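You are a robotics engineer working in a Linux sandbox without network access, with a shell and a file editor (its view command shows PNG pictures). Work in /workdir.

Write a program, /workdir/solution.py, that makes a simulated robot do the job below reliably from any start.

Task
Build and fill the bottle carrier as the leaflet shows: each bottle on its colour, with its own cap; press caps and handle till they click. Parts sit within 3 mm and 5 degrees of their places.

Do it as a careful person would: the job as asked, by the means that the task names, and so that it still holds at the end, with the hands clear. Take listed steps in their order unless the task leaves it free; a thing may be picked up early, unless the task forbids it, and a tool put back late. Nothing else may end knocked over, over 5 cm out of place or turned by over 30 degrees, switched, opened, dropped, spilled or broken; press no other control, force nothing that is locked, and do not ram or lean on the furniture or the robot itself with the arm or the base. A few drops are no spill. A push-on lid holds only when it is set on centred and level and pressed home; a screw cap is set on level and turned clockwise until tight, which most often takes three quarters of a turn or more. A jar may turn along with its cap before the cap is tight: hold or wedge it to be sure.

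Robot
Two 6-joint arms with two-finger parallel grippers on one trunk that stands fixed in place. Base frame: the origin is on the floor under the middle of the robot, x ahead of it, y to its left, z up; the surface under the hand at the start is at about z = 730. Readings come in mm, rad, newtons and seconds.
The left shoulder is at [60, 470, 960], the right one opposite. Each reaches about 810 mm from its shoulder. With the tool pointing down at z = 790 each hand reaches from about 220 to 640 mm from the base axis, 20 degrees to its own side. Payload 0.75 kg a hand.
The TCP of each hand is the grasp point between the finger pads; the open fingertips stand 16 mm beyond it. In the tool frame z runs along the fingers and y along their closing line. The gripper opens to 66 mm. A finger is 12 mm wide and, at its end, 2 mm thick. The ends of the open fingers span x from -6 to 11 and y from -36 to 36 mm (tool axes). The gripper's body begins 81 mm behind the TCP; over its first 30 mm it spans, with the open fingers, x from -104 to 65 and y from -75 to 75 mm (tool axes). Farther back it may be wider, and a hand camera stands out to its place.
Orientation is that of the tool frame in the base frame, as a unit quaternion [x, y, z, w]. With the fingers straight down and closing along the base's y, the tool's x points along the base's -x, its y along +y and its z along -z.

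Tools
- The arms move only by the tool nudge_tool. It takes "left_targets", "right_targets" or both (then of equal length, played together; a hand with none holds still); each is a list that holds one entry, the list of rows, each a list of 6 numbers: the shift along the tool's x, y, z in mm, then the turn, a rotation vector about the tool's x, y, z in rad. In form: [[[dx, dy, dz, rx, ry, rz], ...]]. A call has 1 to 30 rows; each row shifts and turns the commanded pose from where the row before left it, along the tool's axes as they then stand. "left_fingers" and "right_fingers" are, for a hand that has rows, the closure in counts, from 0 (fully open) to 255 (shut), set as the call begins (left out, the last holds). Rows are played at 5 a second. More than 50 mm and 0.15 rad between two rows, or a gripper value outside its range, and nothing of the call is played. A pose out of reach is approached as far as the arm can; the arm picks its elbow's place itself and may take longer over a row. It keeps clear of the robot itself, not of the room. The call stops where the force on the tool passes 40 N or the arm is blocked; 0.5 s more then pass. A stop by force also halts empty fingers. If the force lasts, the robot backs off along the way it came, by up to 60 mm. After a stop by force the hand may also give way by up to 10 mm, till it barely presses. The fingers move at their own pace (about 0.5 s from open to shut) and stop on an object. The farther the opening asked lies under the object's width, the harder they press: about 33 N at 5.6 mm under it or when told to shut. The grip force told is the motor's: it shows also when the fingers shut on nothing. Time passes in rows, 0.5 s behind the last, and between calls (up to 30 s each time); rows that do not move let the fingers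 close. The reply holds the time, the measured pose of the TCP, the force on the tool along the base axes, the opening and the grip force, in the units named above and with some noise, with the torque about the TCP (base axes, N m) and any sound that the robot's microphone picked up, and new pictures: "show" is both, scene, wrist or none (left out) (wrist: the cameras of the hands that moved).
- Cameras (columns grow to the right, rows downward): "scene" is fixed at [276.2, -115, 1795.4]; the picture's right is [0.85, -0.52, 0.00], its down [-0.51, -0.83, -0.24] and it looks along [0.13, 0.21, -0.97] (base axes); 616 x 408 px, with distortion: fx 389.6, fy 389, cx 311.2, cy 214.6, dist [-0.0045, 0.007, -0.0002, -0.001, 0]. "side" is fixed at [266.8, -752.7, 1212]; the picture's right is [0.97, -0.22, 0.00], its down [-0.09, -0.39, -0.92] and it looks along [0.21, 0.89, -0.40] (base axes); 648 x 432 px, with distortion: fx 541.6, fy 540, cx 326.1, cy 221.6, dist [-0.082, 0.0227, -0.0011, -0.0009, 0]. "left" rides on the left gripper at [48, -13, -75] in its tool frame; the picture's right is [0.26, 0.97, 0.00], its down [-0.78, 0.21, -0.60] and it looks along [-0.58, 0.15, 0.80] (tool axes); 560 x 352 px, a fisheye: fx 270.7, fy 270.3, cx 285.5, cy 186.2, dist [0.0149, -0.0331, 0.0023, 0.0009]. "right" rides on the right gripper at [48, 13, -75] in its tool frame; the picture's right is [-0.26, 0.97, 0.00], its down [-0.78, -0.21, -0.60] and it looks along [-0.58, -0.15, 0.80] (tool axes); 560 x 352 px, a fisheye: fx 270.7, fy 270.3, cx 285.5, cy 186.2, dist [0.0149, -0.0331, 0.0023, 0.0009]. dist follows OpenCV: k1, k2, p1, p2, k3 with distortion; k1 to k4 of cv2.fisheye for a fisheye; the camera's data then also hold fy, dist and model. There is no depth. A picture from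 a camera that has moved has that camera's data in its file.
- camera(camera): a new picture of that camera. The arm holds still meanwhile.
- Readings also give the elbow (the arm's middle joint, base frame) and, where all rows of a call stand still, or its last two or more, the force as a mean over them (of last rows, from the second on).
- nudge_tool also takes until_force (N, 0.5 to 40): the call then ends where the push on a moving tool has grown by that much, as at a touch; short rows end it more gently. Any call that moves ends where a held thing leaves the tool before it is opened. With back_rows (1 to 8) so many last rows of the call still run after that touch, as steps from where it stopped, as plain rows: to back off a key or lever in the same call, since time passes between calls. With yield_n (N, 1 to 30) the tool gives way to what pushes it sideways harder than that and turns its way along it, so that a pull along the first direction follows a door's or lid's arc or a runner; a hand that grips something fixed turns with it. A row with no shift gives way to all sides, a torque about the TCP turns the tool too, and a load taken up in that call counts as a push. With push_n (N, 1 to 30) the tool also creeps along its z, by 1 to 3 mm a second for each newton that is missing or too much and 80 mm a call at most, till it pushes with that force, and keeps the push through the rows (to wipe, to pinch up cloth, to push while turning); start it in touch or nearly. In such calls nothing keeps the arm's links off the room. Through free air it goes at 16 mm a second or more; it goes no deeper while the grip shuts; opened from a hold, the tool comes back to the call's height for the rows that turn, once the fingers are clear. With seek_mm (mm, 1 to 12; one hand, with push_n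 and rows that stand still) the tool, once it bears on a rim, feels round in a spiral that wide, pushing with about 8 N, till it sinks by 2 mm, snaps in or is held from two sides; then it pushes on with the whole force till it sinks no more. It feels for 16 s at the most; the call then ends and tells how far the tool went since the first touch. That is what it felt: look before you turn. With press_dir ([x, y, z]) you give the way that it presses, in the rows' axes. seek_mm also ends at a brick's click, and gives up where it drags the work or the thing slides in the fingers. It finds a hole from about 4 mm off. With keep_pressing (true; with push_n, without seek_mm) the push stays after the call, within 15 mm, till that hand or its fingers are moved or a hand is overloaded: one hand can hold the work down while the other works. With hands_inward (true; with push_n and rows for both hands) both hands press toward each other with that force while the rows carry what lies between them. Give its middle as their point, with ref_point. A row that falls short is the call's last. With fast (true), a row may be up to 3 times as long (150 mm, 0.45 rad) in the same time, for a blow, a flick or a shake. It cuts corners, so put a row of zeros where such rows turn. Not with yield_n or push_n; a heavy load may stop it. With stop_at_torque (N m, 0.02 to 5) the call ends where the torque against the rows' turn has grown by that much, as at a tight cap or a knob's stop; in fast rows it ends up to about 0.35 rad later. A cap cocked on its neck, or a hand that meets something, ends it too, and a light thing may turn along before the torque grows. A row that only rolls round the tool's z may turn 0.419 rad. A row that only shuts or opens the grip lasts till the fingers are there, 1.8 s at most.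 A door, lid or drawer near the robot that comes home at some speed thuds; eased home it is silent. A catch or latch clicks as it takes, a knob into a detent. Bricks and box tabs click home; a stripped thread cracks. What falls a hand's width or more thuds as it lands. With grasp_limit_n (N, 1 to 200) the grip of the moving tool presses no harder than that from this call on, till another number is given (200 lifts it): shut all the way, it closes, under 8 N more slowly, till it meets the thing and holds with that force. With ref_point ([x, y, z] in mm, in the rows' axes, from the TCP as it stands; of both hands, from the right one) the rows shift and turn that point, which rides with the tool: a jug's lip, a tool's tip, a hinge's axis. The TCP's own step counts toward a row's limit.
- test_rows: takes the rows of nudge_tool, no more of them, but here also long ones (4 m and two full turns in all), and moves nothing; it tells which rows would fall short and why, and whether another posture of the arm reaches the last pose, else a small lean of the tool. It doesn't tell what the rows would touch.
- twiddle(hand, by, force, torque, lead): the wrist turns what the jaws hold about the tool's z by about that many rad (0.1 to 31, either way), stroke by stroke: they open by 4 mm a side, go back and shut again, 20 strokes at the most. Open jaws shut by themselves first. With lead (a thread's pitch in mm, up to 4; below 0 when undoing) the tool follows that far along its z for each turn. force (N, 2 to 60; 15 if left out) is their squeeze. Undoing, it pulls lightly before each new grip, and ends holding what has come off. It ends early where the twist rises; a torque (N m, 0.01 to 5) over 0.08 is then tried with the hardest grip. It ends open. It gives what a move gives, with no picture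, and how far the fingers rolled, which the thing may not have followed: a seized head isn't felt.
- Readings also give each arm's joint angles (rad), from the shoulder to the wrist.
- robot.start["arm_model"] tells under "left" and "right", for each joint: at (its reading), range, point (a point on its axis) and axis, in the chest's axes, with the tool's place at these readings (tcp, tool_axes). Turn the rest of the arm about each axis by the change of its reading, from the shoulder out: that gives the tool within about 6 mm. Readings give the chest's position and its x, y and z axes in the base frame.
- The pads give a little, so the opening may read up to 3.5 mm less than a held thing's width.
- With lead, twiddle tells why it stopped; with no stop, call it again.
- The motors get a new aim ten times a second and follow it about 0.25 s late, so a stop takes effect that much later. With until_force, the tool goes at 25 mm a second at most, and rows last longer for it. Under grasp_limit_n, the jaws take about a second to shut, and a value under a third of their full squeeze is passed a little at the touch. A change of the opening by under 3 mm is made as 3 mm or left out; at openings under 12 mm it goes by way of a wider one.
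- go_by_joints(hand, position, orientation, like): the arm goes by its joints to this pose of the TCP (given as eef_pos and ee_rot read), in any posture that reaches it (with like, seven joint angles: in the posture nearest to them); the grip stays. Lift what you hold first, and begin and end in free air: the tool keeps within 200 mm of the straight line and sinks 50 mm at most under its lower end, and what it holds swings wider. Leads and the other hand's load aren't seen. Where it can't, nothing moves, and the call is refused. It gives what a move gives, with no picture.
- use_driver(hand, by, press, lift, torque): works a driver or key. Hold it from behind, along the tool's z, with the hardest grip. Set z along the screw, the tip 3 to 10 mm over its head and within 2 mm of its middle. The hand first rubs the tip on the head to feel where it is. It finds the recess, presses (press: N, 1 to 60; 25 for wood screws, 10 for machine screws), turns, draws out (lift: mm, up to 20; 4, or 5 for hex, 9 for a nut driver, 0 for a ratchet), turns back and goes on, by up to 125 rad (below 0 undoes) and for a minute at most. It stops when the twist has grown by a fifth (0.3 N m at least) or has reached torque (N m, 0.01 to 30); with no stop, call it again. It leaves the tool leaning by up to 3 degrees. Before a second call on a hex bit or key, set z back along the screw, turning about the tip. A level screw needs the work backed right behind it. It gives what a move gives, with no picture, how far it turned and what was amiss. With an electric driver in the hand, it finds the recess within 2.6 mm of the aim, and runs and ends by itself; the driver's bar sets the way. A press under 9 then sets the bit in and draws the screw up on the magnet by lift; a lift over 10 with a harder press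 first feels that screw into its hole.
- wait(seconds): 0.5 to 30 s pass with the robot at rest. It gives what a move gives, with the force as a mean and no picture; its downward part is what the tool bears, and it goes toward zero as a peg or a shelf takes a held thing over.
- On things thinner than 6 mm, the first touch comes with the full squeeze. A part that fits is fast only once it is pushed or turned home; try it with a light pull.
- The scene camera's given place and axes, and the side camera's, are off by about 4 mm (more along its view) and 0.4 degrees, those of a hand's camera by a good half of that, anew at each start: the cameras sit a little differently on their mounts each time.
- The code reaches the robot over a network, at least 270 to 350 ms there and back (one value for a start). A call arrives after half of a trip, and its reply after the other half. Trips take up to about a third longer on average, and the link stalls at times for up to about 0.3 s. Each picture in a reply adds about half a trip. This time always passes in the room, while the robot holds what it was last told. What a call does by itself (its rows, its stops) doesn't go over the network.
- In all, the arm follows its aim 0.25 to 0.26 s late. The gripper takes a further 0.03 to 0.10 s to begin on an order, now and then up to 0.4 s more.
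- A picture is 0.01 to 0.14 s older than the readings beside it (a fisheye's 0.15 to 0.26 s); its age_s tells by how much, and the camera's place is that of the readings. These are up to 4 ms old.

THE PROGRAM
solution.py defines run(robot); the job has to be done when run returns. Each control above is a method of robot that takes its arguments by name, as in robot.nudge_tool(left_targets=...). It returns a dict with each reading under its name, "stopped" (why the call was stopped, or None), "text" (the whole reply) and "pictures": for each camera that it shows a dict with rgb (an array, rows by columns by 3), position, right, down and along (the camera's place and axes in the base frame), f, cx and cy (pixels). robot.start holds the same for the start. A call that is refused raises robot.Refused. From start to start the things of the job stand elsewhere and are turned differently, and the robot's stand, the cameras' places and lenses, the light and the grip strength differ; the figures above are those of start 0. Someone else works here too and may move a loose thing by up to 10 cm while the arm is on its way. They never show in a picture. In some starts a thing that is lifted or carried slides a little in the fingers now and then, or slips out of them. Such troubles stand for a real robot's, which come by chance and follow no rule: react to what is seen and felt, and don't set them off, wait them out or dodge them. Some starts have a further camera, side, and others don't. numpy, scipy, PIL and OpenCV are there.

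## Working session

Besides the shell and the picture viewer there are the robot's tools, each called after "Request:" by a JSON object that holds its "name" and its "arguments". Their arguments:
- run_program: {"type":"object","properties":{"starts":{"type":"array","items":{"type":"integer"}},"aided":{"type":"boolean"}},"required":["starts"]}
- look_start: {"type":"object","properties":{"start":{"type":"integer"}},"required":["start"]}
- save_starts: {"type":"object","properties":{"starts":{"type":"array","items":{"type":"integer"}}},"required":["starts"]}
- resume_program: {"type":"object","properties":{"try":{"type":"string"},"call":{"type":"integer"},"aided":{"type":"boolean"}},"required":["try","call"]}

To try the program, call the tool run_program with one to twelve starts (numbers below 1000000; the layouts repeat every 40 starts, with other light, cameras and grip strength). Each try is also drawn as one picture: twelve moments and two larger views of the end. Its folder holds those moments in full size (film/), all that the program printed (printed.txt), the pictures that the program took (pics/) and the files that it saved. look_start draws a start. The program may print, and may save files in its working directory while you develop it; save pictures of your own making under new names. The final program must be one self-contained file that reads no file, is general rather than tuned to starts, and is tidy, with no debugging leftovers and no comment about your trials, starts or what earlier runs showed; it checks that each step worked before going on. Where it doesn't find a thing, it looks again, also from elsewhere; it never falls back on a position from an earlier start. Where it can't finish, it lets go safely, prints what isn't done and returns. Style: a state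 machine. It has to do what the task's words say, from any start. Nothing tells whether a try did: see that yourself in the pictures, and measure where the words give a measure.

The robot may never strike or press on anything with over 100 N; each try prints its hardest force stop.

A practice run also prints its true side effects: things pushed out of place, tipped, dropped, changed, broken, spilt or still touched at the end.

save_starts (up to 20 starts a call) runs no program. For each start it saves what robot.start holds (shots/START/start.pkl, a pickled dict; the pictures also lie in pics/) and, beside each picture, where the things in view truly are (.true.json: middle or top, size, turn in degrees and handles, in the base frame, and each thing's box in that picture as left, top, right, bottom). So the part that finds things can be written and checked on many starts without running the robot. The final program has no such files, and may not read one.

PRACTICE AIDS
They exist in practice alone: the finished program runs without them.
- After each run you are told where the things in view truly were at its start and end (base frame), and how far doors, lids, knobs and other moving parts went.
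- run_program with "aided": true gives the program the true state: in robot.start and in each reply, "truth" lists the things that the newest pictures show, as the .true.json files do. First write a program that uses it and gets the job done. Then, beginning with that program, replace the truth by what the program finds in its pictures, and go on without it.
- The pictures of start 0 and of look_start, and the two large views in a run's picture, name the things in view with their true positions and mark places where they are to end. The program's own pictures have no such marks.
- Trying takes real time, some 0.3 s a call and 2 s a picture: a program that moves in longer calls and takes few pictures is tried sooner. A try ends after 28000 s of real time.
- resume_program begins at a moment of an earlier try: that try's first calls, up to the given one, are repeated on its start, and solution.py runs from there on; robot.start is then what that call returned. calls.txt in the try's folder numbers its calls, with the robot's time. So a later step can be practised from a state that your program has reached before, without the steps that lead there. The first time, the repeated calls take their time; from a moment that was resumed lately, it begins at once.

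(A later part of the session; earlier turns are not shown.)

```bash
cd /workdir; cp -r src src_044; cat src/a_geometry.py src/b_shapes.py
```

```text
"""Builds and fills the bottle carrier with two arms.

The arms' readings are a few degrees off, so one Kalman filter holds the joint offsets, the camera mounts and the
poses of all things, and every picture refines it by fitting the things' edges. A state machine draws the carrier to
where both arms reach it and then takes the parts through the leaflet's steps, checking each before it goes on.
Lengths are in mm, angles in degrees unless they are joint angles, and poses are 4 x 4 matrices.
"""
import re
from contextlib import contextmanager
from functools import lru_cache
from itertools import pairwise, product

import cv2
import numpy as np
from scipy.spatial import ConvexHull
from scipy.spatial.transform import Rotation

TABLE = 730.0
FINGERTIPS = np.array([2.5, 0.0, 16.9])  # the middle of the fingertips in the tool frame
COLOURS = ("red", "orange", "yellow", "green", "blue", "purple")
HUES = {"red": (0, 10), "orange": (26, 9), "yellow": (54, 10), "green": (138, 28), "blue": (216, 14),
        "purple": (265, 16), "wood": (31, 12)}  # middle and width
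inv = np.linalg.inv
norm = np.linalg.norm


# ---------------------------------------------------------------------------------------------------- poses

def shift(x=0.0, y=0.0, z=0.0):
    pose = np.eye(4)
    pose[:3, 3] = x, y, z
    return pose


def turn(axis, degrees):
    i, j = {"x": (1, 2), "y": (2, 0), "z": (0, 1)}[axis]
    pose = np.eye(4)
    pose[i, i] = pose[j, j] = np.cos(np.radians(degrees))
    pose[j, i] = np.sin(np.radians(degrees))
    pose[i, j] = -pose[j, i]
    return pose


def screw(step):
    """The pose of a shift and a rotation vector."""
    pose = shift(*step[:3])
    pose[:3, :3] = cv2.Rodrigues(np.array(step[3:], float))[0]
    return pose


def unscrew(pose):
    return np.r_[pose[:3, 3], Rotation.from_matrix(pose[:3, :3]).as_rotvec()]


def apply(pose, points):
    return np.asarray(points, float) @ pose[:3, :3].T + pose[:3, 3]


def adjoint(pose):
    """Takes a small motion in the pose's own axes to the same motion in its parent's."""
    out = np.zeros((6, 6))
    out[:3, :3] = out[3:, 3:] = pose[:3, :3]
    out[:3, 3:] = np.cross(pose[:3, 3], pose[:3, :3].T).T
    return out


def unit(vectors):
    return vectors / (norm(vectors, axis=-1, keepdims=True) + 1e-12)


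def wrap(degrees):
    return (degrees + 180) % 360 - 180


def heading(vector):
    return np.degrees(np.arctan2(vector[1], vector[0]))


def slant(pose):
    """How far the pose's z axis leans from straight up."""
    return np.degrees(np.arccos(np.clip(pose[2, 2], -1, 1)))


def gap(a, b):
    """The distance and the angle between two poses."""
    step = unscrew(inv(a) @ b)
    return norm(step[:3]), np.degrees(norm(step[3:]))


def between(a, b, step):
    """Poses on the straight way from a to b."""
    distance, angle = gap(a, b)
    count = int(max(distance / step, angle / min(7.5, step / 2))) + 1
    return [a @ screw(unscrew(inv(a) @ b) * (i + 1) / count) for i in range(count)]


def spread(xy=0.0, z=0.0, tilt=0.0, yaw=0.0):
    return np.array([xy, xy, z, *np.radians([tilt, tilt, yaw])])


def pointing(point, yaw, tilt=0.0):
    """The tool at a point with its fingers down, leaning so that they point towards the heading yaw."""
    return shift(*point) @ turn("z", yaw) @ turn("y", 180 - tilt)


def fingertips(point, yaw, tilt=0.0, beyond=0.0):
    """Like pointing, with the middle of the fingertips at the point or so far beyond it."""
    return pointing(point, yaw, tilt) @ shift(z=beyond) @ shift(*-FINGERTIPS)


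def short_of(grasp, distance, aloft=False):
    """The tool so far back on its way to a grasp: from behind the fingers and, unless in the air, from above."""
    return shift(*(distance * unit([0, 0, not aloft] - grasp[:3, 2]))) @ grasp


def upright(pose, height):
    """The pose stood upright at a height."""
    return shift(*pose[:2, 3], height) @ turn("z", heading(pose[:3, 0]))


# ---------------------------------------------------------------------------------------------------- shapes

def circle(centre, radius, count):
    angles = (np.arange(count) + 0.5) * 2 * np.pi / count
    return np.asarray(centre, float) + radius * np.c_[np.cos(angles), np.sin(angles), 0 * angles]


def along(a, b, step, trim=1.5):
    """Points on a line, as fractions of it."""
    length = norm(np.subtract(b, a))
    count = max(2, round(length / step))
    trim = min(trim / length, 0.25)
    return trim + (np.arange(count)[:, None] + 0.5) / count * (1 - 2 * trim)


class Shape:
    """What a thing shows in a picture (edges, outlines of round parts, colours) and the convex solids it fills."""

    def __init__(self, colour=None):
        self.colour = colour
        self.edges = np.zeros((0, 9))
        self.prints = np.zeros((0, 9))
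        self.tubes = np.zeros((0, 8))
        self.planes = np.zeros((0, 4))
        self.starts = []
        self.skin = np.zeros((0, 3))
        self.patches = []

    def line(self, a, b, step=5.0):
        run = np.subtract(b, a, dtype=float)
        points = a + along(a, b, step) * run
        self.edges = np.r_[self.edges, np.c_[points, np.tile(unit(run), (len(points), 1)), 0 * points]]

    def loop(self, corners, step=5.0):
        for a, b in zip(corners, np.roll(corners, 1, 0)):
            self.line(a, b, step)

    def ring(self, centre, radius, count=24, rounded=False):
        """A circular edge. A rounded one shows only where it is the outline."""
        points = circle(centre, radius, count)
        outward = (points - centre) / radius
        self.edges = np.r_[self.edges, np.c_[points, np.cross([0, 0, 1], outward), rounded * outward]]

    def dot(self, centre, radius):
        """A circle printed on a face that looks along y. It does not show from the side."""
        outward = circle((0, 0, 0), 1, 20)[:, [0, 2, 1]]
        facing = np.tile((0, np.sign(centre[1]), 0), (len(outward), 1))
        self.prints = np.r_[self.prints, np.c_[centre + radius * outward, np.cross(facing, outward), facing]]

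    def tube(self, a, b, radius_a, radius_b, step=5.0):
        run = np.subtract(b, a, dtype=float)
        t = along(a, b, step, 0.5)
        rows = np.c_[a + t * run, np.tile(unit(run), (len(t), 1)), radius_a + t * (radius_b - radius_a),
                     0 * t + (radius_b - radius_a) / norm(run)]
        self.tubes = np.r_[self.tubes, rows]

    def solid(self, corners):
        corners = np.asarray(corners, float)
        hull = ConvexHull(corners)
        self.starts.append(len(self.planes))
        self.planes = np.r_[self.planes, np.unique(hull.equations.round(4), axis=0)]
        pairs = {tuple(sorted(pair)) for face in hull.simplices for pair in zip(face, np.roll(face, 1))}
        skin = [corners]
        for a, b in corners[np.array(sorted(pairs))]:
            skin.append(np.linspace(a, b, min(int(norm(b - a) / 14), 20) + 2)[1:-1])
        skin = np.vstack(skin)
        self.skin = np.r_[self.skin, skin[np.unique(np.round(skin / 4), axis=0, return_index=True)[1]]]

    def box(self, low, high):
        self.solid(list(product(*zip(low, high))))

    def barrel(self, x, y, profile):
        self.solid(np.vstack([circle((x, y, z), radius, 12) for z, radius in profile]))

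    def patch(self, colour, points, weight):
        """Points that show the colour, or with a negative weight points that should not."""
        self.patches.append((colour, np.asarray(points, float), weight))

    def sketch(self, eyes, count):
        """About so many points on the edges, hidden or not, and their directions, for each of many eyes."""
        stride = max(1, (len(self.edges) + 2 * len(self.tubes)) // count)
        edges, tubes = self.edges[::stride, :6].astype(np.float32), self.tubes[::stride].astype(np.float32)
        sideways = unit(np.cross(tubes[:, 3:6], eyes[:, None] - tubes[:, :3]))
        flanks = np.concatenate([tubes[:, 6:7] * sideways, tubes[:, 7:] * sideways], 2)
        rows = [np.broadcast_to(edges, (len(eyes), *edges.shape)), tubes[:, :6] + flanks, tubes[:, :6] - flanks]
        return np.split(np.concatenate(rows, 1), 2, 2)

    def outline(self, eye):
        """Points on the edges as seen from the eye, and the edges' directions there."""
        centre, axis, radius, slope = self.tubes[:, :3], self.tubes[:, 3:6], self.tubes[:, 6:7], self.tubes[:, 7:]
        rise = ((eye - centre) * axis).sum(1, keepdims=True)
        toward = eye - centre - rise * axis
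        cosine = (radius + slope * rise) / (norm(toward, axis=1, keepdims=True) + 1e-9)
        seen = abs(cosine[:, 0]) < 0.9
        sideways = np.cross(axis, unit(toward)) * np.sqrt(np.maximum(1 - cosine ** 2, 0))
        sights = eye - self.edges[:, :3]
        edges = self.edges[(sights * self.edges[:, 6:]).sum(1) * sights[:, 2] <= 0]
        prints = self.prints[(unit(eye - self.prints[:, :3]) * self.prints[:, 6:]).sum(1) > 0.4]
        points, directions = [edges[:, :3], prints[:, :3]], [edges[:, 3:6], prints[:, 3:6]]
        for side in (-1, 1):
            outward = cosine * unit(toward) + side * sideways
            points.append((centre + radius * outward)[seen])
            directions.append(unit(axis + slope * outward)[seen])
        return np.vstack(points), np.vstack(directions)

    def hides(self, eye, points, margin):
        """Which points lie behind the solids, grown by the margin."""
        at_eye = self.planes[:, :3] @ eye + self.planes[:, 3] - margin
        change = (points - eye) @ self.planes[:, :3].T + 1e-9
        crossing = -at_eye / change
        enter = np.maximum.reduceat(np.where(change < 0, crossing, 0), self.starts, axis=1)
        leave = np.minimum.reduceat(np.where(change > 0, crossing, 1), self.starts, axis=1)
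        return ((enter < np.minimum(leave, 1)) & (enter > 0)).any(1)

    def bounds(self):
        middle = (self.skin.min(0) + self.skin.max(0)) / 2
        return middle, norm(self.skin - middle, axis=1).max()

    def distance(self, points):
        """A lower bound of each point's distance from the solids."""
        heights = points @ self.planes[:, :3].T + self.planes[:, 3]
        return np.maximum.reduceat(heights, self.starts, axis=-1).min(-1)


def rectangle(x, y, z):
    return np.array([(x[0], y[0], z), (x[1], y[0], z), (x[1], y[1], z), (x[0], y[1], z)], float)


def field(x, y, z, count):
    return [(a, b, z) for a in np.linspace(*x, count[0]) for b in np.linspace(*y, count[1])]


FLOOR, WALL_TOP, WALL_X, WALL_Y, WALL = 7.2, 49.7, 94.0, 64.0, 7.6
DOTS = {colour: (64.0 * (i % 3 - 1), 33.0 if i < 3 else -33.0) for i, colour in enumerate(COLOURS)}
GROOVES, SOCKET_X = (-32, 32), 110.5


def carrier_shape():
    """The origin is under the middle of the dots, x is the long way and the plate's holder is at -y."""
    shape = Shape()
    x, y = WALL_X + WALL, WALL_Y + WALL
    for z in (FLOOR, WALL_TOP):
        shape.loop(rectangle((-WALL_X, WALL_X), (-WALL_Y, WALL_Y), z), 6)
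    for z in (0, WALL_TOP):
        shape.loop(rectangle((-x, x), (-y, y), z), 6)
    for corner in rectangle((-x, x), (-y, y), 0):
        shape.line(corner, corner + [0, 0, WALL_TOP])
    for colour, dot in DOTS.items():
        shape.ring((*dot, FLOOR), 16.9)
        shape.patch(colour, circle((*dot, FLOOR), 9, 5), 1 / 6)
        shape.patch(colour, circle((*dot, FLOOR), 25, 6), -1 / 9)
    shape.patch("wood", field((-32, 32), (-33, 33), FLOOR, (2, 3)), 0.2)
    shape.box((-x, -y, 0), (x, y, FLOOR))
    shape.box((-28, -81, 7), (28, -y, 37))
    for side in (-1, 1):
        shape.box((-x, side * WALL_Y, 0), (x, side * y, WALL_TOP))
        shape.box((side * WALL_X, -y, 0), (side * x, y, WALL_TOP))
        shape.ring((side * SOCKET_X, 0, 50), 9, 16)
        shape.barrel(side * SOCKET_X, 0, [(15, 9), (50, 9)])
    return shape


def board_shape(length, thickness, height, slots=(), slot_span=(0, 0)):
    """The origin is the middle of the lower edge."""
    shape = Shape()
    x, y = (-length / 2, length / 2), (-thickness / 2, thickness / 2)
    for z in (0, height):
        shape.loop(rectangle(x, y, z), 4)
    for corner in rectangle(x, y, 0):
        shape.line(corner, corner + [0, 0, height], 3)
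    for slot in slots:
        shape.edges = shape.edges[(abs(shape.edges[:, 0] - slot) > 7) | (abs(shape.edges[:, 2] - slot_span[0]) > 30)]
        for side, face in product((-3, 3), y):
            shape.line((slot + side, face, slot_span[0]), (slot + side, face, slot_span[1]), 4)
    shape.box((x[0], y[0], 0), (x[1], y[1], height))
    return shape


def plate_shape():
    """Both faces show a dot below the name."""
    shape = board_shape(50, 4, 58)
    for face in (-2, 2):
        shape.dot((0, face, 22.2), 8.4)
    shape.patch("orange", circle((0, 22.2, 0), 4, 4)[:, [0, 2, 1]], 0.6)
    shape.patch("orange", circle((0, 22.2, 0), 17, 6)[:, [0, 2, 1]], -0.6)
    return shape


BOTTLE = ((0, 25.0), (78, 25.05), (83, 24.0), (88, 21.4), (96, 16.4))
NECK_RADIUS, BOTTLE_TOP = 13.5, 106.0


def bottle_shape(colour):
    shape = Shape(colour)
    for (low, low_radius), (high, high_radius) in pairwise(BOTTLE):
        shape.tube((0, 0, low), (0, 0, high), low_radius, high_radius, 4)
    shape.tube((0, 0, 97), (0, 0, BOTTLE_TOP - 2), NECK_RADIUS, NECK_RADIUS, 2.5)
    shape.ring((0, 0, 0), 25, 32)
    shape.ring((0, 0, BOTTLE[-1][0]), BOTTLE[-1][1], 16)
    shape.ring((0, 0, BOTTLE_TOP), 12.4, 24, rounded=True)
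    shape.ring((0, 0, BOTTLE_TOP), 11, 28)
    shape.barrel(0, 0, BOTTLE)
    shape.barrel(0, 0, [(95, NECK_RADIUS), (BOTTLE_TOP - 2, NECK_RADIUS), (BOTTLE_TOP - 0.2, 12.4)])
    inside = [circle((0, 0, z), radius, 6) for z, radius in ((25, 18), (50, 18), (78, 18), (98, 10))]
    shape.patch(colour, np.vstack(inside), 1)
    shape.patch(colour, np.r_[circle((0, 0, 115), 45, 8), circle((0, 0, -5), 45, 8)], -0.8)
    return shape


CAP_RADIUS, CAP_TOP = 17.3, 15.5


def cap_shape(colour):
    shape = Shape(colour)
    shape.ring((0, 0, CAP_TOP - 0.1), 16.7, 40, rounded=True)
    shape.ring((0, 0, 0), CAP_RADIUS - 0.2, 32)
    shape.tube((0, 0, 0), (0, 0, CAP_TOP - 1), CAP_RADIUS, CAP_RADIUS, 3)
    shape.barrel(0, 0, [(0, CAP_RADIUS), (CAP_TOP - 2, CAP_RADIUS), (CAP_TOP - 0.1, 16.7)])
    shape.patch(colour, np.r_[circle((0, 0, CAP_TOP), 12, 8), circle((0, 0, 5), 12, 8)], 1)
    shape.patch(colour, circle((0, 0, 8), 30, 12), -1)
    return shape


HANDLE_HEIGHT = 148.0


def handle_shape():
    """The origin is midway between the ends of the legs."""
    shape = Shape()
    rod, bend, grip = 3.7, 27.0, 9.4
    arc = np.radians(np.linspace(0, 90, 5))
    for side in (-1, 1):
        knee = np.c_[side * (SOCKET_X - bend + bend * np.cos(arc)), 0 * arc, HANDLE_HEIGHT - bend + bend * np.sin(arc)]
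        for a, b in pairwise([(side * SOCKET_X, 0, 0), *knee, (side * 50, 0, HANDLE_HEIGHT)]):
            shape.tube(a, b, rod, rod)
            shape.solid([np.add(end, corner) for end in (a, b) for corner in np.r_[np.eye(3), -np.eye(3)] * rod])
    shape.tube((-46, 0, HANDLE_HEIGHT), (46, 0, HANDLE_HEIGHT), grip, grip, 4)
    shape.solid([(x, u, HANDLE_HEIGHT + v) for x in (-50, 50) for u, v, _ in circle((0, 0, 0), grip, 8)])
    shape.patch("wood", field((-40, 40), (0, 0), HANDLE_HEIGHT, (7, 1)), 0.3)
    return shape


TRAY_FLOOR, TRAY_RIM = 6.0, 13.8
KIT_CLIPS = (0, 0), (-45, -55), (-45, -110), (78, -85), (0, 54.5)  # for the dividers, the plate and the handle


def tray_shape(x, y, colour=None):
    shape = Shape(colour)
    shape.loop(rectangle(x, y, TRAY_RIM), 6)
    corner_gap = norm(shape.edges[:, None, :3] - rectangle(x, y, TRAY_RIM), axis=2).min(1)
    shape.edges = shape.edges[corner_gap > 12]
    shape.box((x[0] + 3, y[0] + 3, 0), (x[1] - 3, y[1] - 3, TRAY_FLOOR - 2.5))
    for end, inward in ((0, 4), (1, -4)):
        shape.box((x[end], y[0], 4), (x[end] + inward, y[1], TRAY_RIM))
        shape.box((x[0], y[end], 4), (x[1], y[end] + inward, TRAY_RIM))
    return shape


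def kit_shape():
    """The blue tray. The origin is under the middle of the long divider."""
    shape = tray_shape((-128.5, 128.5), (-144, 82.5), "blue")
    shape.patch("blue", field((-115, 115), (-132, 70), TRAY_FLOOR, (7, 7)), 1)
    shape.patch("blue", np.r_[field((-145, 145), (-135, 75), TRAY_FLOOR, (2, 6)),
                              field((-120, 120), (-160, 100), TRAY_FLOOR, (6, 2))], -1)
    for side in (-1, 1):
        shape.barrel(side * SOCKET_X, 54.5, [(5, 9), (31, 9)])
    return shape


def room_shape():
    """The table, the robot's own stand and shoulders, and the leaflet that leans beyond the work."""
    shape = Shape()
    shape.box((-500, -1000, TABLE - 300), (1000, 1000, TABLE - 2.5))
    shape.box((-500, -700, TABLE - 1), (178, 700, 833))
    for y in (-470, 470):
        shape.box((-10, y - 70, 833), (130, y + 70, 1020))
    shape.solid([(x, y, z) for y in (-700, 700) for x, z in ((712, TABLE), (1000, TABLE), (860, TABLE + 300))])
    shape.skin = shape.skin[:1]
    return shape


@lru_cache(maxsize=None)
def gripper_shape(width, closing=0.0):
    """The hand in the tool frame, with the finger edges that its own camera sees. The fingers fill all that they
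    pass in closing by so much."""
    shape = Shape()
    for side in (-1, 1):
        def finger(x, y, z):
            return x, side * (width / 2 + y), z
        shape.line(finger(-2.6, 0.15, 15), finger(-19.6, 4.95, -31), 3)
        shape.line(finger(7.8, 3.75, 15), finger(14, 17.25, -16), 3)
        shape.line(finger(-1.6, 0.15, 16.9), finger(6.8, 0.15, 16.9), 1.5)
        shape.tube(finger(19.25, 17, -48.15), finger(19.25, 25, -48.15), 7.4, 7.4, 2)
        sections = ((16.9, -2, 7.4, 0, 2.5), (-33, -20.4, 17.3, 5.2, 24.5), (-72, -30, 17, 7, 27))
        shape.solid([finger(x, y, z) for z, x0, x1, y0, y1 in sections
                     for x, y in product((x0, x1), (y0 - closing / 2, y1))])
        shape.solid([finger(19.25 + u, y, -48.15 + v) for u, v, _ in circle((0, 0, 0), 7.4, 8) for y in (6, 27)])
    shape.box((-22, -76, -97), (22, 76, -72))
    shape.box((-118, -26, -136), (-40, 26, -92))
    shape.box((-40, -35, -215), (35, 35, -97))
    shape.box((22, -24, -90), (63, 24, -68))
    return shape
```

```bash
cd /workdir; cat src/c_belief.py
```

```text
# ---------------------------------------------------------------------------------------------------- belief

class Body:
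    """A rigid thing, placed relative to its parent. It owns six entries of the belief."""

    def __init__(self, belief, name, shape=None, parent=None, local=None, doubt=None):
        self.belief, self.name, self.shape, self.parent = belief, name, shape, parent
        self.local = local
        self.span = belief.add(self, spread() if doubt is None else doubt)

    @property
    def known(self):
        return self.local is not None and (self.parent is None or self.parent.known)

    def pose(self):
        return self.parent.pose() @ self.local if self.parent else self.local

    @contextmanager
    def ignored(self):
        """Takes the body out of the belief for a while."""
        local, self.local = self.local, None
        try:
            yield
        finally:
            self.local = local

    def rides(self, other):
        return self.parent is not None and (self.parent is other or self.parent.rides(other))

    def load(self):
        """The body and all that rides on it."""
        return [body for body in self.belief.solids() if body is self or body.rides(self)]

    def middle(self):
        return apply(self.pose(), self.shape.bounds()[0])

    def pieces(self):
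        """The bodies whose edges together tell where this one is."""
        return [self]

    def motions(self):
        """The small motion of the body in the base frame for each entry of the belief."""
        out = self.parent.motions() if self.parent else np.zeros((6, len(self.belief.cov)))
        out[:, self.span] += adjoint(self.pose())
        return out

    def corrected(self, step):
        return self.local @ screw(step)

    def loosen(self, doubt, axes=None):
        """Allows that the body has moved a little, along and about the given axes or level ones at its origin."""
        pose = self.pose()
        lever = adjoint(inv(pose) @ (shift(*pose[:3, 3]) if axes is None else axes)) * doubt
        self.belief.cov[self.span, self.span] += lever @ lever.T

    def reset(self, parent, local, doubt):
        """Forgets what was known of the body's place."""
        self.parent, self.local = parent, local
        self.belief.cov[self.span] = self.belief.cov[:, self.span] = 0
        self.loosen(doubt)

    def attach(self, parent):
        """Leaves the body where it is, to move with another parent from now on."""
        pose, motions = self.pose(), self.motions()
        self.parent, self.local = parent, inv(parent.pose()) @ pose if parent else pose
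        change = np.eye(len(self.belief.cov))
        change[self.span] = adjoint(inv(pose)) @ (motions - parent.motions() if parent else motions)
        self.belief.cov = change @ self.belief.cov @ change.T


class View:
    """A picture, made ready for finding edges and colours in it."""

    def __init__(self, picture, camera):
        self.lens, self.camera = picture, camera
        rgb = picture["rgb"].astype(np.float32)
        self.image = cv2.GaussianBlur(rgb * (190 / np.percentile(rgb.max(2), 85)), (0, 0), 0.6)
        self.hsv = cv2.cvtColor(self.image, cv2.COLOR_RGB2HSV)
        dx, dy = cv2.Sobel(self.image, -1, 1, 0) / 8, cv2.Sobel(self.image, -1, 0, 1) / 8
        xx, xy, yy = (dx * dx).sum(2), (dx * dy).sum(2), (dy * dy).sum(2)
        self.grain = np.dstack([xx - yy, 2 * xy]) / (xx + yy + 60)[..., None]
        self.maps = {}

    def project(self, points):
        """Pixels of points given in the camera's own axes."""
        x, y, z = np.moveaxis(points, -1, 0)
        k = self.lens["dist"]
        if self.lens["model"] == "fisheye":
            radius = np.hypot(x, y) + 1e-9
            angle = np.minimum(np.arctan2(radius, z), 1.45)
            scale = angle * np.polyval([*k[3::-1], 1], angle ** 2) / radius
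            u, v = x * scale, y * scale
        else:
            x, y = np.clip([x, y] / np.maximum(z, 1), -1.5, 1.5)
            square = x * x + y * y
            scale = np.polyval([k[4], k[1], k[0], 1], square)
            u = x * scale + 2 * k[2] * x * y + k[3] * (square + 2 * x * x)
            v = y * scale + 2 * k[3] * x * y + k[2] * (square + 2 * y * y)
        return np.stack([self.lens["f"] * u + self.lens["cx"], self.lens["fy"] * v + self.lens["cy"]], -1)

    def pixels(self, points):
        return self.project(apply(inv(self.camera.pose()), points))

    def slopes(self, points):
        """How the points' pixels move with a small motion in the base frame: n x 2 x 6."""
        moved = self.pixels(points[:, None] + np.r_[np.zeros((1, 3)), 0.05 * np.eye(3)])
        slope = (moved[:, 1:] - moved[:, :1]).swapaxes(1, 2) / 0.05
        return np.concatenate([slope, np.cross(points[:, None], slope)], 2)

    def inside(self, pixels):
        height, width = self.image.shape[:2]
        framed = ((pixels > 3) & (pixels < [width - 4, height - 4])).all(-1)
        if self.lens["model"] == "fisheye":
            framed &= norm(pixels - [self.lens["cx"], self.lens["cy"]], axis=-1) < self.lens["f"]
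        return framed

    def colour(self, name):
        """The saturation of the pixels that have this hue."""
        if name not in self.maps:
            hue, width = HUES[name]
            match = np.exp(-0.5 * (wrap(self.hsv[..., 0] - hue) / width) ** 2)
            self.maps[name] = match * self.hsv[..., 1] * np.clip(self.hsv[..., 2] / 25 - 1, 0, 1)
        return self.maps[name]

    def directions(self, blur):
        """Edges as vectors of twice their normal's angle, smeared so wide."""
        if blur not in self.maps:
            self.maps[blur] = smear(self.grain, blur)
        return self.maps[blur]

    def nearest_edges(self, pixels, normals, reach):
        """For each pixel the offset along its normal of the best edge within reach, and that edge's strength."""
        offsets = np.arange(-reach - 1, reach + 1.01, 0.5)
        across = pixels[:, None] + offsets[:, None] * normals[:, None]
        tangents = normals[:, None, ::-1] * [1, -1]
        profile = sum(sample(self.image, across + side * tangents, cv2.INTER_CUBIC) for side in (-1.5, 0, 1.5)) / 3
        strength = norm(profile[:, 2:] - profile[:, :-2], axis=2)
        before, here, after = strength[:, :-2], strength[:, 1:-1], strength[:, 2:]
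        offsets = offsets[2:-2]
        merit = np.where((here >= before) & (here > after), np.sqrt(here) * np.exp(-(offsets / reach) ** 2), 0)
        best = np.arange(len(pixels)), merit.argmax(1)
        fraction = 0.25 * (before - after)[best] / np.minimum((before - 2 * here + after)[best], -1e-6)
        return offsets[best[1]] + np.clip(fraction, -0.5, 0.5), np.where(merit[best] > 0, here[best], 0)


def smear(grain, blur):
    return cv2.GaussianBlur(grain, (0, 0), blur) * np.hypot(1, blur / 1.5)


def sample(image, pixels, method=cv2.INTER_LINEAR):
    if not pixels.size:
        return np.zeros(pixels.shape[:2] + image.shape[2:])
    return cv2.remap(image, pixels.astype(np.float32), None, method)


class Sighting:
    """The edges and colour patches of one body that one view should show."""

    def __init__(self, view, body):
        self.view, self.body = view, body
        pose, eye = body.pose(), view.camera.pose()[:3, 3]
        points, directions = body.shape.outline(apply(inv(pose), eye))
        shown = body.belief.visible(view, apply(pose, points), body)
        pixels = view.pixels(apply(pose, points))
        tangents = view.pixels(apply(pose, points + directions)) - pixels
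        shown &= norm(tangents, axis=1) > 0.3 * view.lens["f"] / norm(apply(pose, points) - eye, axis=1)
        self.points, self.normals = points[shown], unit(tangents[shown])[:, ::-1] * [1, -1]
        self.patches = []
        for colour, points, weight in body.shape.patches:
            shown = body.belief.visible(view, apply(pose, points), body, solid=False)
            if shown.any():
                self.patches.append((colour, points[shown], weight / len(points)))

    def motions(self):
        return self.body.motions() - self.view.camera.motions()

    def pixels(self, points, motions=None):
        """Where the points show, also after each of some small motions."""
        points = apply(self.body.pose(), points)
        pixels = self.view.pixels(points)
        if motions is None:
            return pixels
        return pixels + (motions @ self.view.slopes(points).reshape(-1, 6).T).reshape(len(motions), -1, 2)

    def merit(self, motions, blur):
        """How well the picture agrees with the body after each of the small motions."""
        x, y = self.normals.T
        found = sample(self.view.directions(blur), self.pixels(self.points, motions))
        total = (found * np.c_[x * x - y * y, 2 * x * y]).sum(2).mean(1)
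        for colour, points, weight in self.patches:
            total += weight * sample(self.view.colour(colour), self.pixels(points, motions)).sum(1)
        return total

    def hue(self):
        """How well the picture shows the colour that the body is known by."""
        for colour, points, weight in self.patches:
            if colour == self.body.shape.colour and weight > 0:
                return sample(self.view.colour(colour), self.pixels(points)[None]).mean()
        return 1.0


class Belief:
    """All bodies and the joint covariance of the errors in their poses."""

    def __init__(self):
        self.bodies = []
        self.cov = np.zeros((0, 0))
        self.random = np.random.default_rng(0)

    def add(self, body, doubt):
        span = slice(len(self.cov), len(self.cov) + 6)
        self.bodies.append(body)
        self.cov = np.pad(self.cov, (0, 6))
        self.cov[span, span] = np.diag(np.square(doubt))
        return span

    def solids(self, skip=()):
        return [body for body in self.bodies if body.shape and body.known and body not in skip]

    def visible(self, view, points, owner, solid=True):
        """Which points of a body the view shows, clear of the outlines of other bodies."""
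        shown = view.inside(view.pixels(points))
        eye = view.camera.pose()[:3, 3]
        for body in self.solids(() if solid else (owner,)):
            if shown.any():
                back = inv(body.pose())
                margin = -0.4 if body is owner else 1.2
                shown[shown] = ~body.shape.hides(apply(back, eye), apply(back, points[shown]), margin)
        return shown

    def exposure(self, body, view):
        """The share of the body that is in the picture with nothing else before it, and large enough to make out."""
        if view.lens["f"] * body.shape.bounds()[1] < 10 * norm(body.middle() - view.camera.pose()[:3, 3]):
            return 0.0
        core = 0.7 * body.shape.skin + 0.3 * body.shape.skin.mean(0)
        return self.visible(view, apply(body.pose(), core), body, solid=False).mean()

    def save(self):
        return self.cov.copy(), [(body.parent, body.local) for body in self.bodies]

    def restore(self, saved):
        self.cov = saved[0].copy()
        for body, (parent, local) in zip(self.bodies, saved[1]):
            body.parent, body.local = parent, local

    def best_of(self, poses, fit):
        """Makes a fit from each of the poses and keeps the one with the most merit, if any has some."""
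        before, best = self.save(), (0, None)
        for pose in poses:
            if (merit := fit(pose)) > best[0]:
                best = merit, self.save()
            self.restore(before)
        self.restore(best[1] or before)
        return best[1] is not None

    def correct(self, step):
        for body in self.bodies:
            if body.known:
                body.local = body.corrected(step[body.span])

    def likeliest(self, sightings):
        """Draws errors from the belief and narrows them down to the one that best explains the pictures."""
        motions = np.vstack([sighting.motions() for sighting in sightings])
        scale = np.tile([1, 1, 1, 200, 200, 200], len(sightings))[:, None]
        variances, axes = np.linalg.eigh((scale * motions) @ self.cov @ (scale * motions).T)
        keep = variances > 1e-3
        basis = self.cov @ (scale * motions).T @ axes[:, keep] / np.sqrt(variances[keep])
        draws = self.random.standard_normal((1500, keep.sum()))
        shares = np.sqrt([len(sighting.points) for sighting in sightings])
        for _ in range(7):
            moves = np.split(draws @ (motions @ basis).T, len(sightings), 1)
            width = max(np.median(norm(s.pixels(s.points[::5], m[:50]).std(0), axis=1))
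                        for s, m in zip(sightings, moves))
            blur = 6.0 if width > 16 else 3.5 if width > 7 else 2.0 if width > 3 else 1.0
            merit = np.average([s.merit(m, blur) for s, m in zip(sightings, moves)], 0, shares)
            elite = draws[np.argsort(0.004 * (draws ** 2).sum(1) - merit)[:25]]
            if width < 1.5:
                break
            noise = self.random.standard_normal((500, len(elite))) @ (elite - elite.mean(0)) / len(elite) ** 0.5
            draws = np.r_[elite, elite[self.random.integers(10, size=500)] + 0.6 * noise]
        return basis @ elite[:5].mean(0)

    def observe(self, body, views, least=0.45):
        """Fits the body to the pictures. Returns the share of its edges that matched; a poor fit changes nothing."""
        def sight():
            return [s for s in (Sighting(*pair) for pair in product(views, body.pieces())) if len(s.points) >= 12]

        saved, sightings = self.save(), sight()
        if not sightings:
            return None
        total = self.likeliest(sightings)
        self.correct(total)
        for reach in (4.0, 3.0, 2.0, 1.5):
            if reach > 2:
                sightings = sight() or sightings
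            matches = []
            for s in sightings:
                pixels = s.pixels(s.points)
                offsets, strength = s.view.nearest_edges(pixels, s.normals, reach)
                matches.append((pixels + offsets[:, None] * s.normals, np.clip(strength / 8 - 0.3, 0, 1)))
            for _ in range(2):
                information, pull, hits = 0, 0, []
                for s, (targets, trust) in zip(sightings, matches):
                    points = apply(s.body.pose(), s.points)
                    pixels = s.view.pixels(points)
                    misses = ((targets - pixels) * s.normals).sum(1)
                    rows = (s.view.slopes(points) * s.normals[..., None]).sum(1)
                    noise = 0.4 ** 2 + 0.25 ** 2 * (rows[:, :3] ** 2).sum(1)
                    weights = trust / (1 + (3 * misses / reach) ** 2) / noise * min(1, 40 / len(points))
                    bias = np.c_[0.2 * s.normals, 0.003 * ((pixels - pixels.mean(0)) * s.normals).sum(1)]
                    terms = np.c_[rows, misses]
                    shared = bias.T * weights @ terms
                    sums = terms.T * weights @ terms - shared.T @ inv(bias.T * weights @ bias + np.eye(3)) @ shared
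                    motions = s.motions()
                    information = information + motions.T @ sums[:6, :6] @ motions
                    pull = pull + motions.T @ sums[:6, 6]
                    hits.append((abs(misses) < 0.9) & (trust > 0.15))
                cov = np.linalg.solve(np.eye(len(total)) + self.cov @ information, self.cov)
                step = cov @ (pull + information @ total) - total
                self.correct(step)
                total += step
        self.cov = (cov + cov.T) / 2
        quality = np.concatenate(hits).mean() * min(1, max(s.hue() for s in sightings) / 0.25)
        if quality < least:
            self.restore(saved)
        return quality

    def discover(self, body, view, pose, doubt):
        """Puts the body where a picture roughly shows it, which ties its errors to those of that camera."""
        body.reset(None, pose, spread())
        body.loosen(doubt, shift(*body.middle()))
        rows = view.slopes(apply(pose, body.shape.skin)).reshape(-1, 6) @ (body.motions() - view.camera.motions())
        information = rows.T @ rows / len(rows) * 6 / 5.0 ** 2
        self.cov = np.linalg.solve(np.eye(len(self.cov)) + self.cov @ information, self.cov)

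    def distance(self, points, skip=()):
        """How far each point is from the nearest body."""
        return np.min([body.shape.distance(apply(inv(body.pose()), points)) for body in self.solids(skip)], 0)

    def clearance(self, movers, poses, skip=()):
        """The least distance from the other bodies of shapes that ride on a frame, for each pose of that frame."""
        least = np.full(len(poses), 60.0)
        for shape, offset in movers:
            middle, radius = shape.bounds()
            for body in self.solids(skip):
                relative = inv(body.pose()) @ np.asarray(poses) @ offset
                near = body.shape.distance(relative[:, :3] @ np.r_[middle, 1]) < radius + least
                for i in np.flatnonzero(near):
                    least[i] = min(least[i], body.shape.distance(apply(relative[i], shape.skin)).min(),
                                   shape.distance(apply(inv(relative[i]), body.shape.skin)).min())
        return least
```

```bash
cd /workdir; cat src/d_arm.py
```

```text
# ---------------------------------------------------------------------------------------------------- arms

UPPER_ARM, FOREARM, HAND = np.array([59.5, 0, 300.0]), 300.0, 199.8


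class Linkage(Body):
    """The joints of one arm, in the frame of its shoulder. The belief holds the offsets of their readings."""

    DOUBT = np.radians([1, 0.5, 0.5, 3, 2.5, 3.5])

    def __init__(self, belief, shoulder):
        mounting = Body(belief, "shoulder", local=shift(*shoulder), doubt=spread(4, 2, 0.2))
        super().__init__(belief, "linkage", None, mounting, np.zeros(6), self.DOUBT)
        self.angles, self.latest = np.zeros(6), (None, None)

    def chain(self, angles):
        """The frames of the six joints and the tool."""
        offsets = (0, 0, 0), (0, 0, 0), UPPER_ARM, (0, 0, FOREARM), (0, 0, 0), (0, 0, 0)
        frames = [np.eye(4)]
        for offset, axis, angle in zip(offsets, "zyyzyz", np.degrees(angles)):
            frames.append(frames[-1] @ shift(*offset) @ turn(axis, angle))
        return np.array(frames[1:] + [frames[-1] @ shift(z=HAND)])

    def solve(self, pose):
        """The joint angles for a pose of the tool. The elbow is stretched out where the pose is too far."""
        wrist = apply(pose, (0, 0, -HAND))
        upper, crook = norm(UPPER_ARM), np.arctan2(UPPER_ARM[0], UPPER_ARM[2])
        cosine = (wrist @ wrist - upper ** 2 - FOREARM ** 2) / (2 * upper * FOREARM)
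        bend, waist = np.arccos(min(cosine, 1)), np.arctan2(wrist[1], wrist[0])
        lift = (np.arctan2(norm(wrist[:2]), wrist[2]) - crook
                - np.arctan2(FOREARM * np.sin(bend), upper + FOREARM * np.cos(bend)))
        rest = turn("y", -np.degrees(lift + bend + crook)) @ turn("z", -np.degrees(waist)) @ pose
        return np.array([waist, lift, bend + crook, np.arctan2(rest[1, 2], rest[0, 2]),
                         np.arccos(np.clip(rest[2, 2], -1, 1)), np.arctan2(rest[2, 1], -rest[2, 0])])

    def frames(self):
        """The true frames of the joints and the tool, in the base frame."""
        angles = tuple(self.angles + self.local)
        if angles != self.latest[0]:
            self.latest = angles, self.chain(angles)
        return self.parent.pose() @ self.latest[1]

    def axes(self):
        """The small motion in the base frame for a turn of each joint."""
        return np.array([adjoint(frame)[:, k] for frame, k in zip(self.frames(), (5, 4, 4, 5, 4, 5))]).T

    def pose(self):
        return self.frames()[-1]

    def motions(self):
        out = self.parent.motions()
        out[:, self.span] = self.axes()
        return out

    def corrected(self, step):
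        return self.local + step

    def doubt_more(self):
        self.belief.cov[self.span, self.span] += np.diag(np.square(0.06 * self.DOUBT))


class Forearm(Body):
    def __init__(self, belief, linkage):
        shape = Shape()
        shape.box((-36, -36, -FOREARM - 30), (36, 36, 25))
        super().__init__(belief, "forearm", shape, linkage, np.eye(4))

    def pose(self):
        return self.parent.frames()[3]


def camera_pose(picture):
    pose = shift(*picture["position"])
    pose[:3, :3] = Rotation.from_matrix(np.c_[picture["right"], picture["down"], picture["along"]]).as_matrix()
    return pose


class Setback(Exception):
    """A step did not go as planned."""


class Arm:
    """One arm with its hand and camera. All its poses are true ones, as far as the belief knows."""

    PLAY = spread(0.4, 0.4, 0.1, 0.1)
    STIFFNESS = np.array([170e3, 320e3, 300e3, 35e3, 115e3, 35e3])
    JITTER = np.radians([0.06, 0.15, 0.28, 0.15, 0.15, 0.2])
    LEARNING = np.array([0.4, 0.4, 0.2, 0.2, 0.2, 0.2])
    OPEN = 66.0

    def __init__(self, robot, belief, name, hear):
        self.robot, self.belief, self.name, self.hear = robot, belief, name, hear
        self.side = 1 if name == "left" else -1
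        self.shoulder = np.array([60.0, 470.0 * self.side, 960.0])
        self.linkage = Linkage(belief, self.shoulder)
        self.hand = Body(belief, name + " hand", None, self.linkage, np.eye(4), self.PLAY)
        self.forearm = Forearm(belief, self.linkage)
        self.limbs = self.hand, self.forearm
        self.mount = inv(shift(*self.shoulder) @ self.reading(robot.start)) @ camera_pose(robot.start["pictures"][name])
        self.camera = Body(belief, name, None, self.hand, self.mount, spread(1.4, 2.8, 0.3, 0.3))
        self.eye = View(robot.start["pictures"][name], self.camera)
        self.lags = np.radians([[0.13, 0.37, 0.85, 0.2, 0.2, 0.17], [-0.13, 0.03, 0.0, -0.17, -0.2, -0.17]])
        self.rising = np.ones(6, int)
        self.command = self.reading(robot.start)
        self.opening = self.fellow = self.aim = self.force = None
        self.trim, self.bias = np.zeros(6), np.zeros(3)
        self.passed = self.linkage.angles = self.linkage.solve(self.command)
        self.read(robot.start)

    def reading(self, reply):
        pose = shift(*(reply[self.name + "_eef_pos"] - self.shoulder))
        pose[:3, :3] = Rotation.from_quat(reply[self.name + "_ee_rot"]).as_matrix()
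        return pose

    def follow(self, reading):
        """Takes in a new reading of the tool. What the offsets leave unexplained changes as the arm moves."""
        before = self.linkage.pose()
        self.linkage.angles = self.linkage.solve(reading)
        distance, angle = gap(before, self.linkage.pose())
        kept = np.exp(-distance / 150 - angle / 25)
        self.hand.local = screw(kept * unscrew(self.hand.local))
        self.belief.cov[self.hand.span] *= kept
        self.belief.cov[:, self.hand.span] *= kept
        self.hand.loosen(self.PLAY * np.sqrt(1 - kept ** 2))

    def read(self, reply):
        self.follow(self.reading(reply))
        self.width = reply[self.name + "_grip_width"]
        self.hand.shape = gripper_shape(round(self.width * 2) / 2)

    def call(self, control, **arguments):
        """Uses a control of the robot. The resting arm creeps, so both take in the reply."""
        reply = getattr(self.robot, control)(**arguments)
        self.read(reply)
        self.fellow.read(reply)
        self.force = reply[self.name + "_force"][2]
        self.hear(reply["text"])
        return reply

    def pose(self):
        return self.hand.pose()

    def laden(self):
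        return len(self.hand.load()) > 1

    def grips(self, width):
        """Whether the shut fingers have something of this width between them."""
        return max(width / 2, width - 5) < self.width < width + 1.3

    def cramped(self):
        return self.room([self.pose()])[0] < 25

    def pads(self):
        """The tool's axes at the place where the fingers pinch."""
        return self.pose() @ shift(2.5, 0, 14)

    def view(self):
        picture = self.robot.camera(camera=self.name)["pictures"][self.name]
        self.follow(shift(*-self.shoulder) @ camera_pose(picture) @ inv(self.mount))
        return View(picture, self.camera)

    def joints(self, pose):
        """The readings at which the hand is truly at the pose."""
        return self.linkage.solve(inv(self.linkage.parent.pose()) @ pose @ inv(self.hand.local)) - self.linkage.local

    @contextmanager
    def imagine(self, pose):
        """Lets the belief have the hand at the pose for a while."""
        angles, self.linkage.angles = self.linkage.angles, self.joints(pose)
        try:
            yield
        finally:
            self.linkage.angles = angles

    def room(self, poses, width=None, skip=(), closing=0.0):
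        """The clearance of the forearm, the hand and what it carries at each of the poses."""
        movers = [(self.hand.shape if width is None else gripper_shape(width, closing), np.eye(4))]
        movers += [(body.shape, inv(self.pose()) @ body.pose()) for body in self.belief.solids(skip)
                   if body.rides(self.hand)]
        skip = [*skip, *self.limbs, *(body for body in self.belief.bodies if body.rides(self.hand))]
        forearms = [self.linkage.parent.pose() @ self.linkage.chain(self.joints(pose) + self.linkage.local)[3]
                    for pose in poses]
        return np.minimum(self.belief.clearance(movers, poses, skip),
                          self.belief.clearance([(self.forearm.shape, np.eye(4))], forearms, skip))

    def facing(self, target, yaw, elevation, distance):
        """The pose in which the camera looks at the target, past the tips of the fingers."""
        tool = pointing((0, 0, 0), yaw, 71 - elevation)
        sight = apply(turn("z", yaw) @ turn("y", elevation), (distance, 0, 0))
        return shift(*(target - sight - apply(tool, self.camera.local[:3, 3]))) @ tool

    def strain(self, pose):
        """How awkward the pose is for the arm: about 0 to 1, and infinite where it is out of reach."""
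        waist, lift, elbow, twist, wrist, roll = np.degrees(self.joints(pose))
        if not (abs(waist) <= 80 and lift < 68 and 34 < elbow < 160 and abs(twist) < 120 and 18 < wrist < 120
                and abs(roll) < 165):
            return np.inf
        return (max(0, 68 - elbow) / 32) ** 2 + (twist / 120) ** 2 + (roll / 180) ** 2 + (max(0, 40 - wrist) / 30) ** 2

    def raised(self, pose, height):
        """The pose lifted to a height, and drawn in as far as the arm needs for that."""
        pose = shift(z=max(0, height - pose[2, 3])) @ pose
        while norm(reach := apply(pose, (0, 0, -HAND)) - self.shoulder) > 590 and norm(reach[:2]) > 100:
            pose = shift(*(-5 * unit(reach[:2]))) @ pose
        return pose

    def tool(self, angles):
        """Where the hand truly is at these readings."""
        return self.linkage.parent.pose() @ self.linkage.chain(angles + self.linkage.local)[-1] @ self.hand.local

    def sweep(self, a, b):
        """Poses from a to b with all joints turning evenly."""
        first, last = self.joints(a), self.joints(b)
        count = int(max(abs(last - first) @ [650, 550, 400, 150, 220, 0] / 42, np.degrees(abs(last - first).max()) / 7,
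                        gap(a, b)[1] / 7)) + 1
        return [self.tool(angles) for angles in np.linspace(first, last, count + 1)[1:]]

    def path(self, poses, step=35.0):
        """Poses to pass in even steps, with a gentle start and end."""
        way = [poses[0]] + [pose for a, b in pairwise(poses) for pose in between(a, b, step)]
        for _ in range(2):
            for index in (-1, 1):
                a, b = (way[-1], way[-2]) if index < 0 else way[:2]
                if max(gap(a, b) / np.array([8, 2])) > 1:
                    way.insert(index, a @ screw(0.35 * unscrew(inv(a) @ b)))
        return way[1:]

    def lag(self, angles):
        """How far each joint comes to rest from its aim, after falling and after rising. The shoulder's lag grows
        with the weight that it bears."""
        elbow = apply(turn("y", np.degrees(angles[1])), UPPER_ARM)[0]
        moment = 0.02 * elbow + 0.0114 * FOREARM * np.sin(angles[1] + angles[2])
        return self.lags + moment * np.radians([[0, 0.22, 0, 0, 0, 0], [0, 0.03, 0, 0, 0, 0]])

    def anchor(self):
        """Sets the commanded pose afresh, to where it keeps the arm as it stands."""
        angles = self.linkage.angles - self.lag(self.linkage.angles).mean(0)
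        self.command = self.linkage.chain(angles)[-1]
        like = np.insert(angles * [-self.side, 1, 1, -self.side, 1, -self.side], 2, 0)
        orientation = Rotation.from_matrix(self.command[:3, :3]).as_quat()
        position = self.command[:3, 3] + self.shoulder
        try:
            self.call("go_by_joints", hand=self.name, position=position.tolist(), orientation=orientation.tolist(),
                      like=like.tolist())
        except self.robot.Refused:
            self.command = self.linkage.chain(self.linkage.angles)[-1]

    def play(self, rows, **options):
        for first in range(0, len(rows), 30):
            reply = self.call("nudge_tool", **{self.name + "_targets": [rows[first:first + 30]]}, **options)
            if reply["stopped"]:
                self.anchor()
                raise Setback(f"the {self.name} arm was stopped: {reply['stopped']}")
            if "out of reach" in reply["text"]:
                self.anchor()
                if np.any(rows):
                    raise Setback(f"the {self.name} arm fell short")

    def drive(self, *poses, step=8.0, push=0.0):
        """Goes on from the last aim through the poses. Each joint is led by the lag that friction gives it in the
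        way that it turns, and by what it yields to the force with which the fingertips are to push down."""
        force = np.array([0, 0, -push])
        wrench = np.r_[force, np.cross(apply(self.pose(), (0, 0, 17)), force)]
        lead = self.linkage.axes().T @ wrench / self.STIFFNESS
        rows = []
        for pose in self.path([self.aim, *poses], step):
            angles = self.joints(pose) + self.trim
            turning = abs(angles - self.passed) > self.JITTER
            self.rising = np.where(turning, angles > self.passed, self.rising)
            self.passed = np.where(turning, angles, self.passed)
            command = self.linkage.chain(angles - self.lag(angles)[self.rising, range(6)] + lead)[-1]
            distance, angle = gap(self.command, command)
            for left in range(int(max(distance / 48, angle / 8.3)) + 1, 0, -1):
                row = unscrew(inv(self.command) @ command) / left
                rows.append(row.tolist())
                self.command = self.command @ screw(row)
        self.aim = poses[-1]
        self.play(rows)

    def move(self, *poses, step=35.0, free=True):
        """Goes from where the hand is through the poses. In free air the lags are learnt."""
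        self.aim, self.passed, self.trim = self.pose(), self.linkage.angles, np.zeros(6)
        turned = abs(self.joints(poses[-1]) - self.linkage.angles) > 0.015
        self.drive(*poses, step=step)
        if free:
            if max(gap(self.pose(), self.aim) / np.array([20, 4])) > 1:
                self.anchor()
                raise Setback(f"the {self.name} arm did not get where it was sent")
            surprise = self.linkage.angles - self.joints(self.aim)
            self.lags[self.rising, range(6)] += turned * np.clip(surprise, -0.008, 0.008) * self.LEARNING

    def miss(self, point=(0, 0, 17)):
        return apply(self.pose(), point) - apply(self.aim, point)

    def trim_by(self, motion):
        self.trim = self.trim + self.joints(motion @ self.aim) - self.joints(self.aim)

    def steer(self, point):
        """Trims the next moves so that a point of the hand gets over its place. A slight turn about the wrist does
        that with the least backlash."""
        wrist = apply(self.aim, (0, 0, -HAND))
        lever, step = apply(self.aim, point) - wrist, -0.9 * self.miss(point)
        step[2] = -step[:2] @ lever[:2] / lever[2]
        self.trim_by(shift(*wrist) @ screw([0, 0, 0, *np.cross(lever, step) / (lever @ lever)]) @ shift(*-wrist))

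    def refine(self, tolerance, point=(0, 0, 17)):
        """Corrects till a point of the hand is that nearly over or under its place."""
        for attempt in range(6):
            *aside, above = self.miss(point)
            high = above > 2
            if norm(aside) < tolerance + 0.1 * attempt and not high:
                return
            self.steer(point)
            if high:
                self.trim_by(shift(z=-0.7 * above))
            self.drive(self.aim)
        if norm(np.maximum(self.miss(point), [-np.inf, -np.inf, 0])) > 5:
            raise Setback(f"something is in the way of the {self.name} hand")

    def settle(self, pose, tolerance, point=(0, 0, 17)):
        self.move(pose)
        self.refine(tolerance, point)

    def meet(self, pose):
        """Goes to a pose in the air, and corrects in all directions."""
        self.move(pose)
        for _ in range(4):
            if norm(self.miss()) > 1.5:
                self.trim_by(shift(*-0.7 * self.miss()))
                self.drive(self.aim)

    def unload(self):
        """Takes back the push, without lifting the hand."""
        self.aim = shift(z=self.miss()[2]) @ self.aim
        self.passed = self.joints(self.aim) + self.trim
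        self.drive(self.aim)

    def route(self, goal):
        """Poses that take the hand to the goal over whatever is in between, or none if there is no such way."""
        def crossing(a, b):
            way = self.sweep(a, b)
            poses = np.array([*between(a, way[0], 12), *way, *between([a, *way][-2], b, 12)])
            near = norm(poses[:, None, :3, 3] - [start[:3, 3], goal[:3, 3]], axis=2)
            return way if (self.room(poses) >= np.minimum(18, (ends - 2 + 0.3 * near).min(1))).all() else []

        start = self.pose()
        ends = self.room([start, goal])
        if ends[1] < 0:
            return []
        if way := crossing(start, goal):
            return way
        low, high = sorted([start[2, 3], goal[2, 3]])
        for back, height in product((0, 60), np.r_[high:high + 260:20, high - 30:low:-30]):
            out = start @ shift(z=-back)
            up, over = self.raised(out, height), self.raised(goal, height)
            if ((way := crossing(up, over)) and self.room(between(over, goal, 20)).min() > min(ends[1] - 3, 10)
                    and self.room(between(start, out, 20) + between(out, up, 20)).min() > min(ends[0], 0) - 3):
                return [out, up, *way, goal] if back else [up, *way, goal]
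        return []

    def go(self, goal):
        """Takes the hand to the goal if the way is free."""
        if way := self.route(goal):
            self.move(*way, step=45)
        return bool(way)

    def travel(self, goal):
        """Takes the hand to the goal, and the other arm out of the way if need be."""
        if not (self.go(goal) or self.fellow.park() and self.go(goal)):
            raise Setback(f"the {self.name} arm has no free way")

    def claim(self, poses):
        """Sends the other arm away if it is near to where this one is going to be."""
        for pose in poses:
            with self.imagine(pose):
                crowded = self.fellow.cramped()
            if crowded:
                self.fellow.park()
                return

    def back_off(self, height):
        self.move(self.raised(self.pose(), self.pose()[2, 3] + height))

    def retreat(self, distance):
        self.move(self.pose() @ shift(z=-distance), step=20)

    def park(self):
        home = pointing((300, 330 * self.side, 1000), -30 * self.side)
        return gap(self.pose(), home)[0] > 20 and self.go(home)

    def watch(self, target, yaw, elevation, distance):
        """Points the camera at the target, from as near to this side as the arm has room."""
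        for extra, swing in product((0, 40, 80), (0, -15, 15, -30, 30, -50, 50)):
            pose = self.facing(target, yaw + swing, elevation, distance + extra)
            if self.strain(pose) < 2 and self.room([pose], self.OPEN)[0] > 30 and self.go(pose):
                if not self.laden():
                    self.fingers(self.OPEN)
                return True
        return False

    def peer(self, target, swing, elevation, distance):
        """Points the camera at the target, so far round from the arm's own side, with the other arm away."""
        self.fellow.park()
        return self.watch(target, heading(target - self.shoulder) + swing, elevation, distance)

    def fingers(self, width):
        if width == self.opening:
            return
        self.opening = width
        closure = int(np.clip((self.OPEN - width) / 0.259, 0, 255))
        self.play([[0.0] * 6] * 2, **{self.name + "_fingers": closure, "grasp_limit_n": 200})
```

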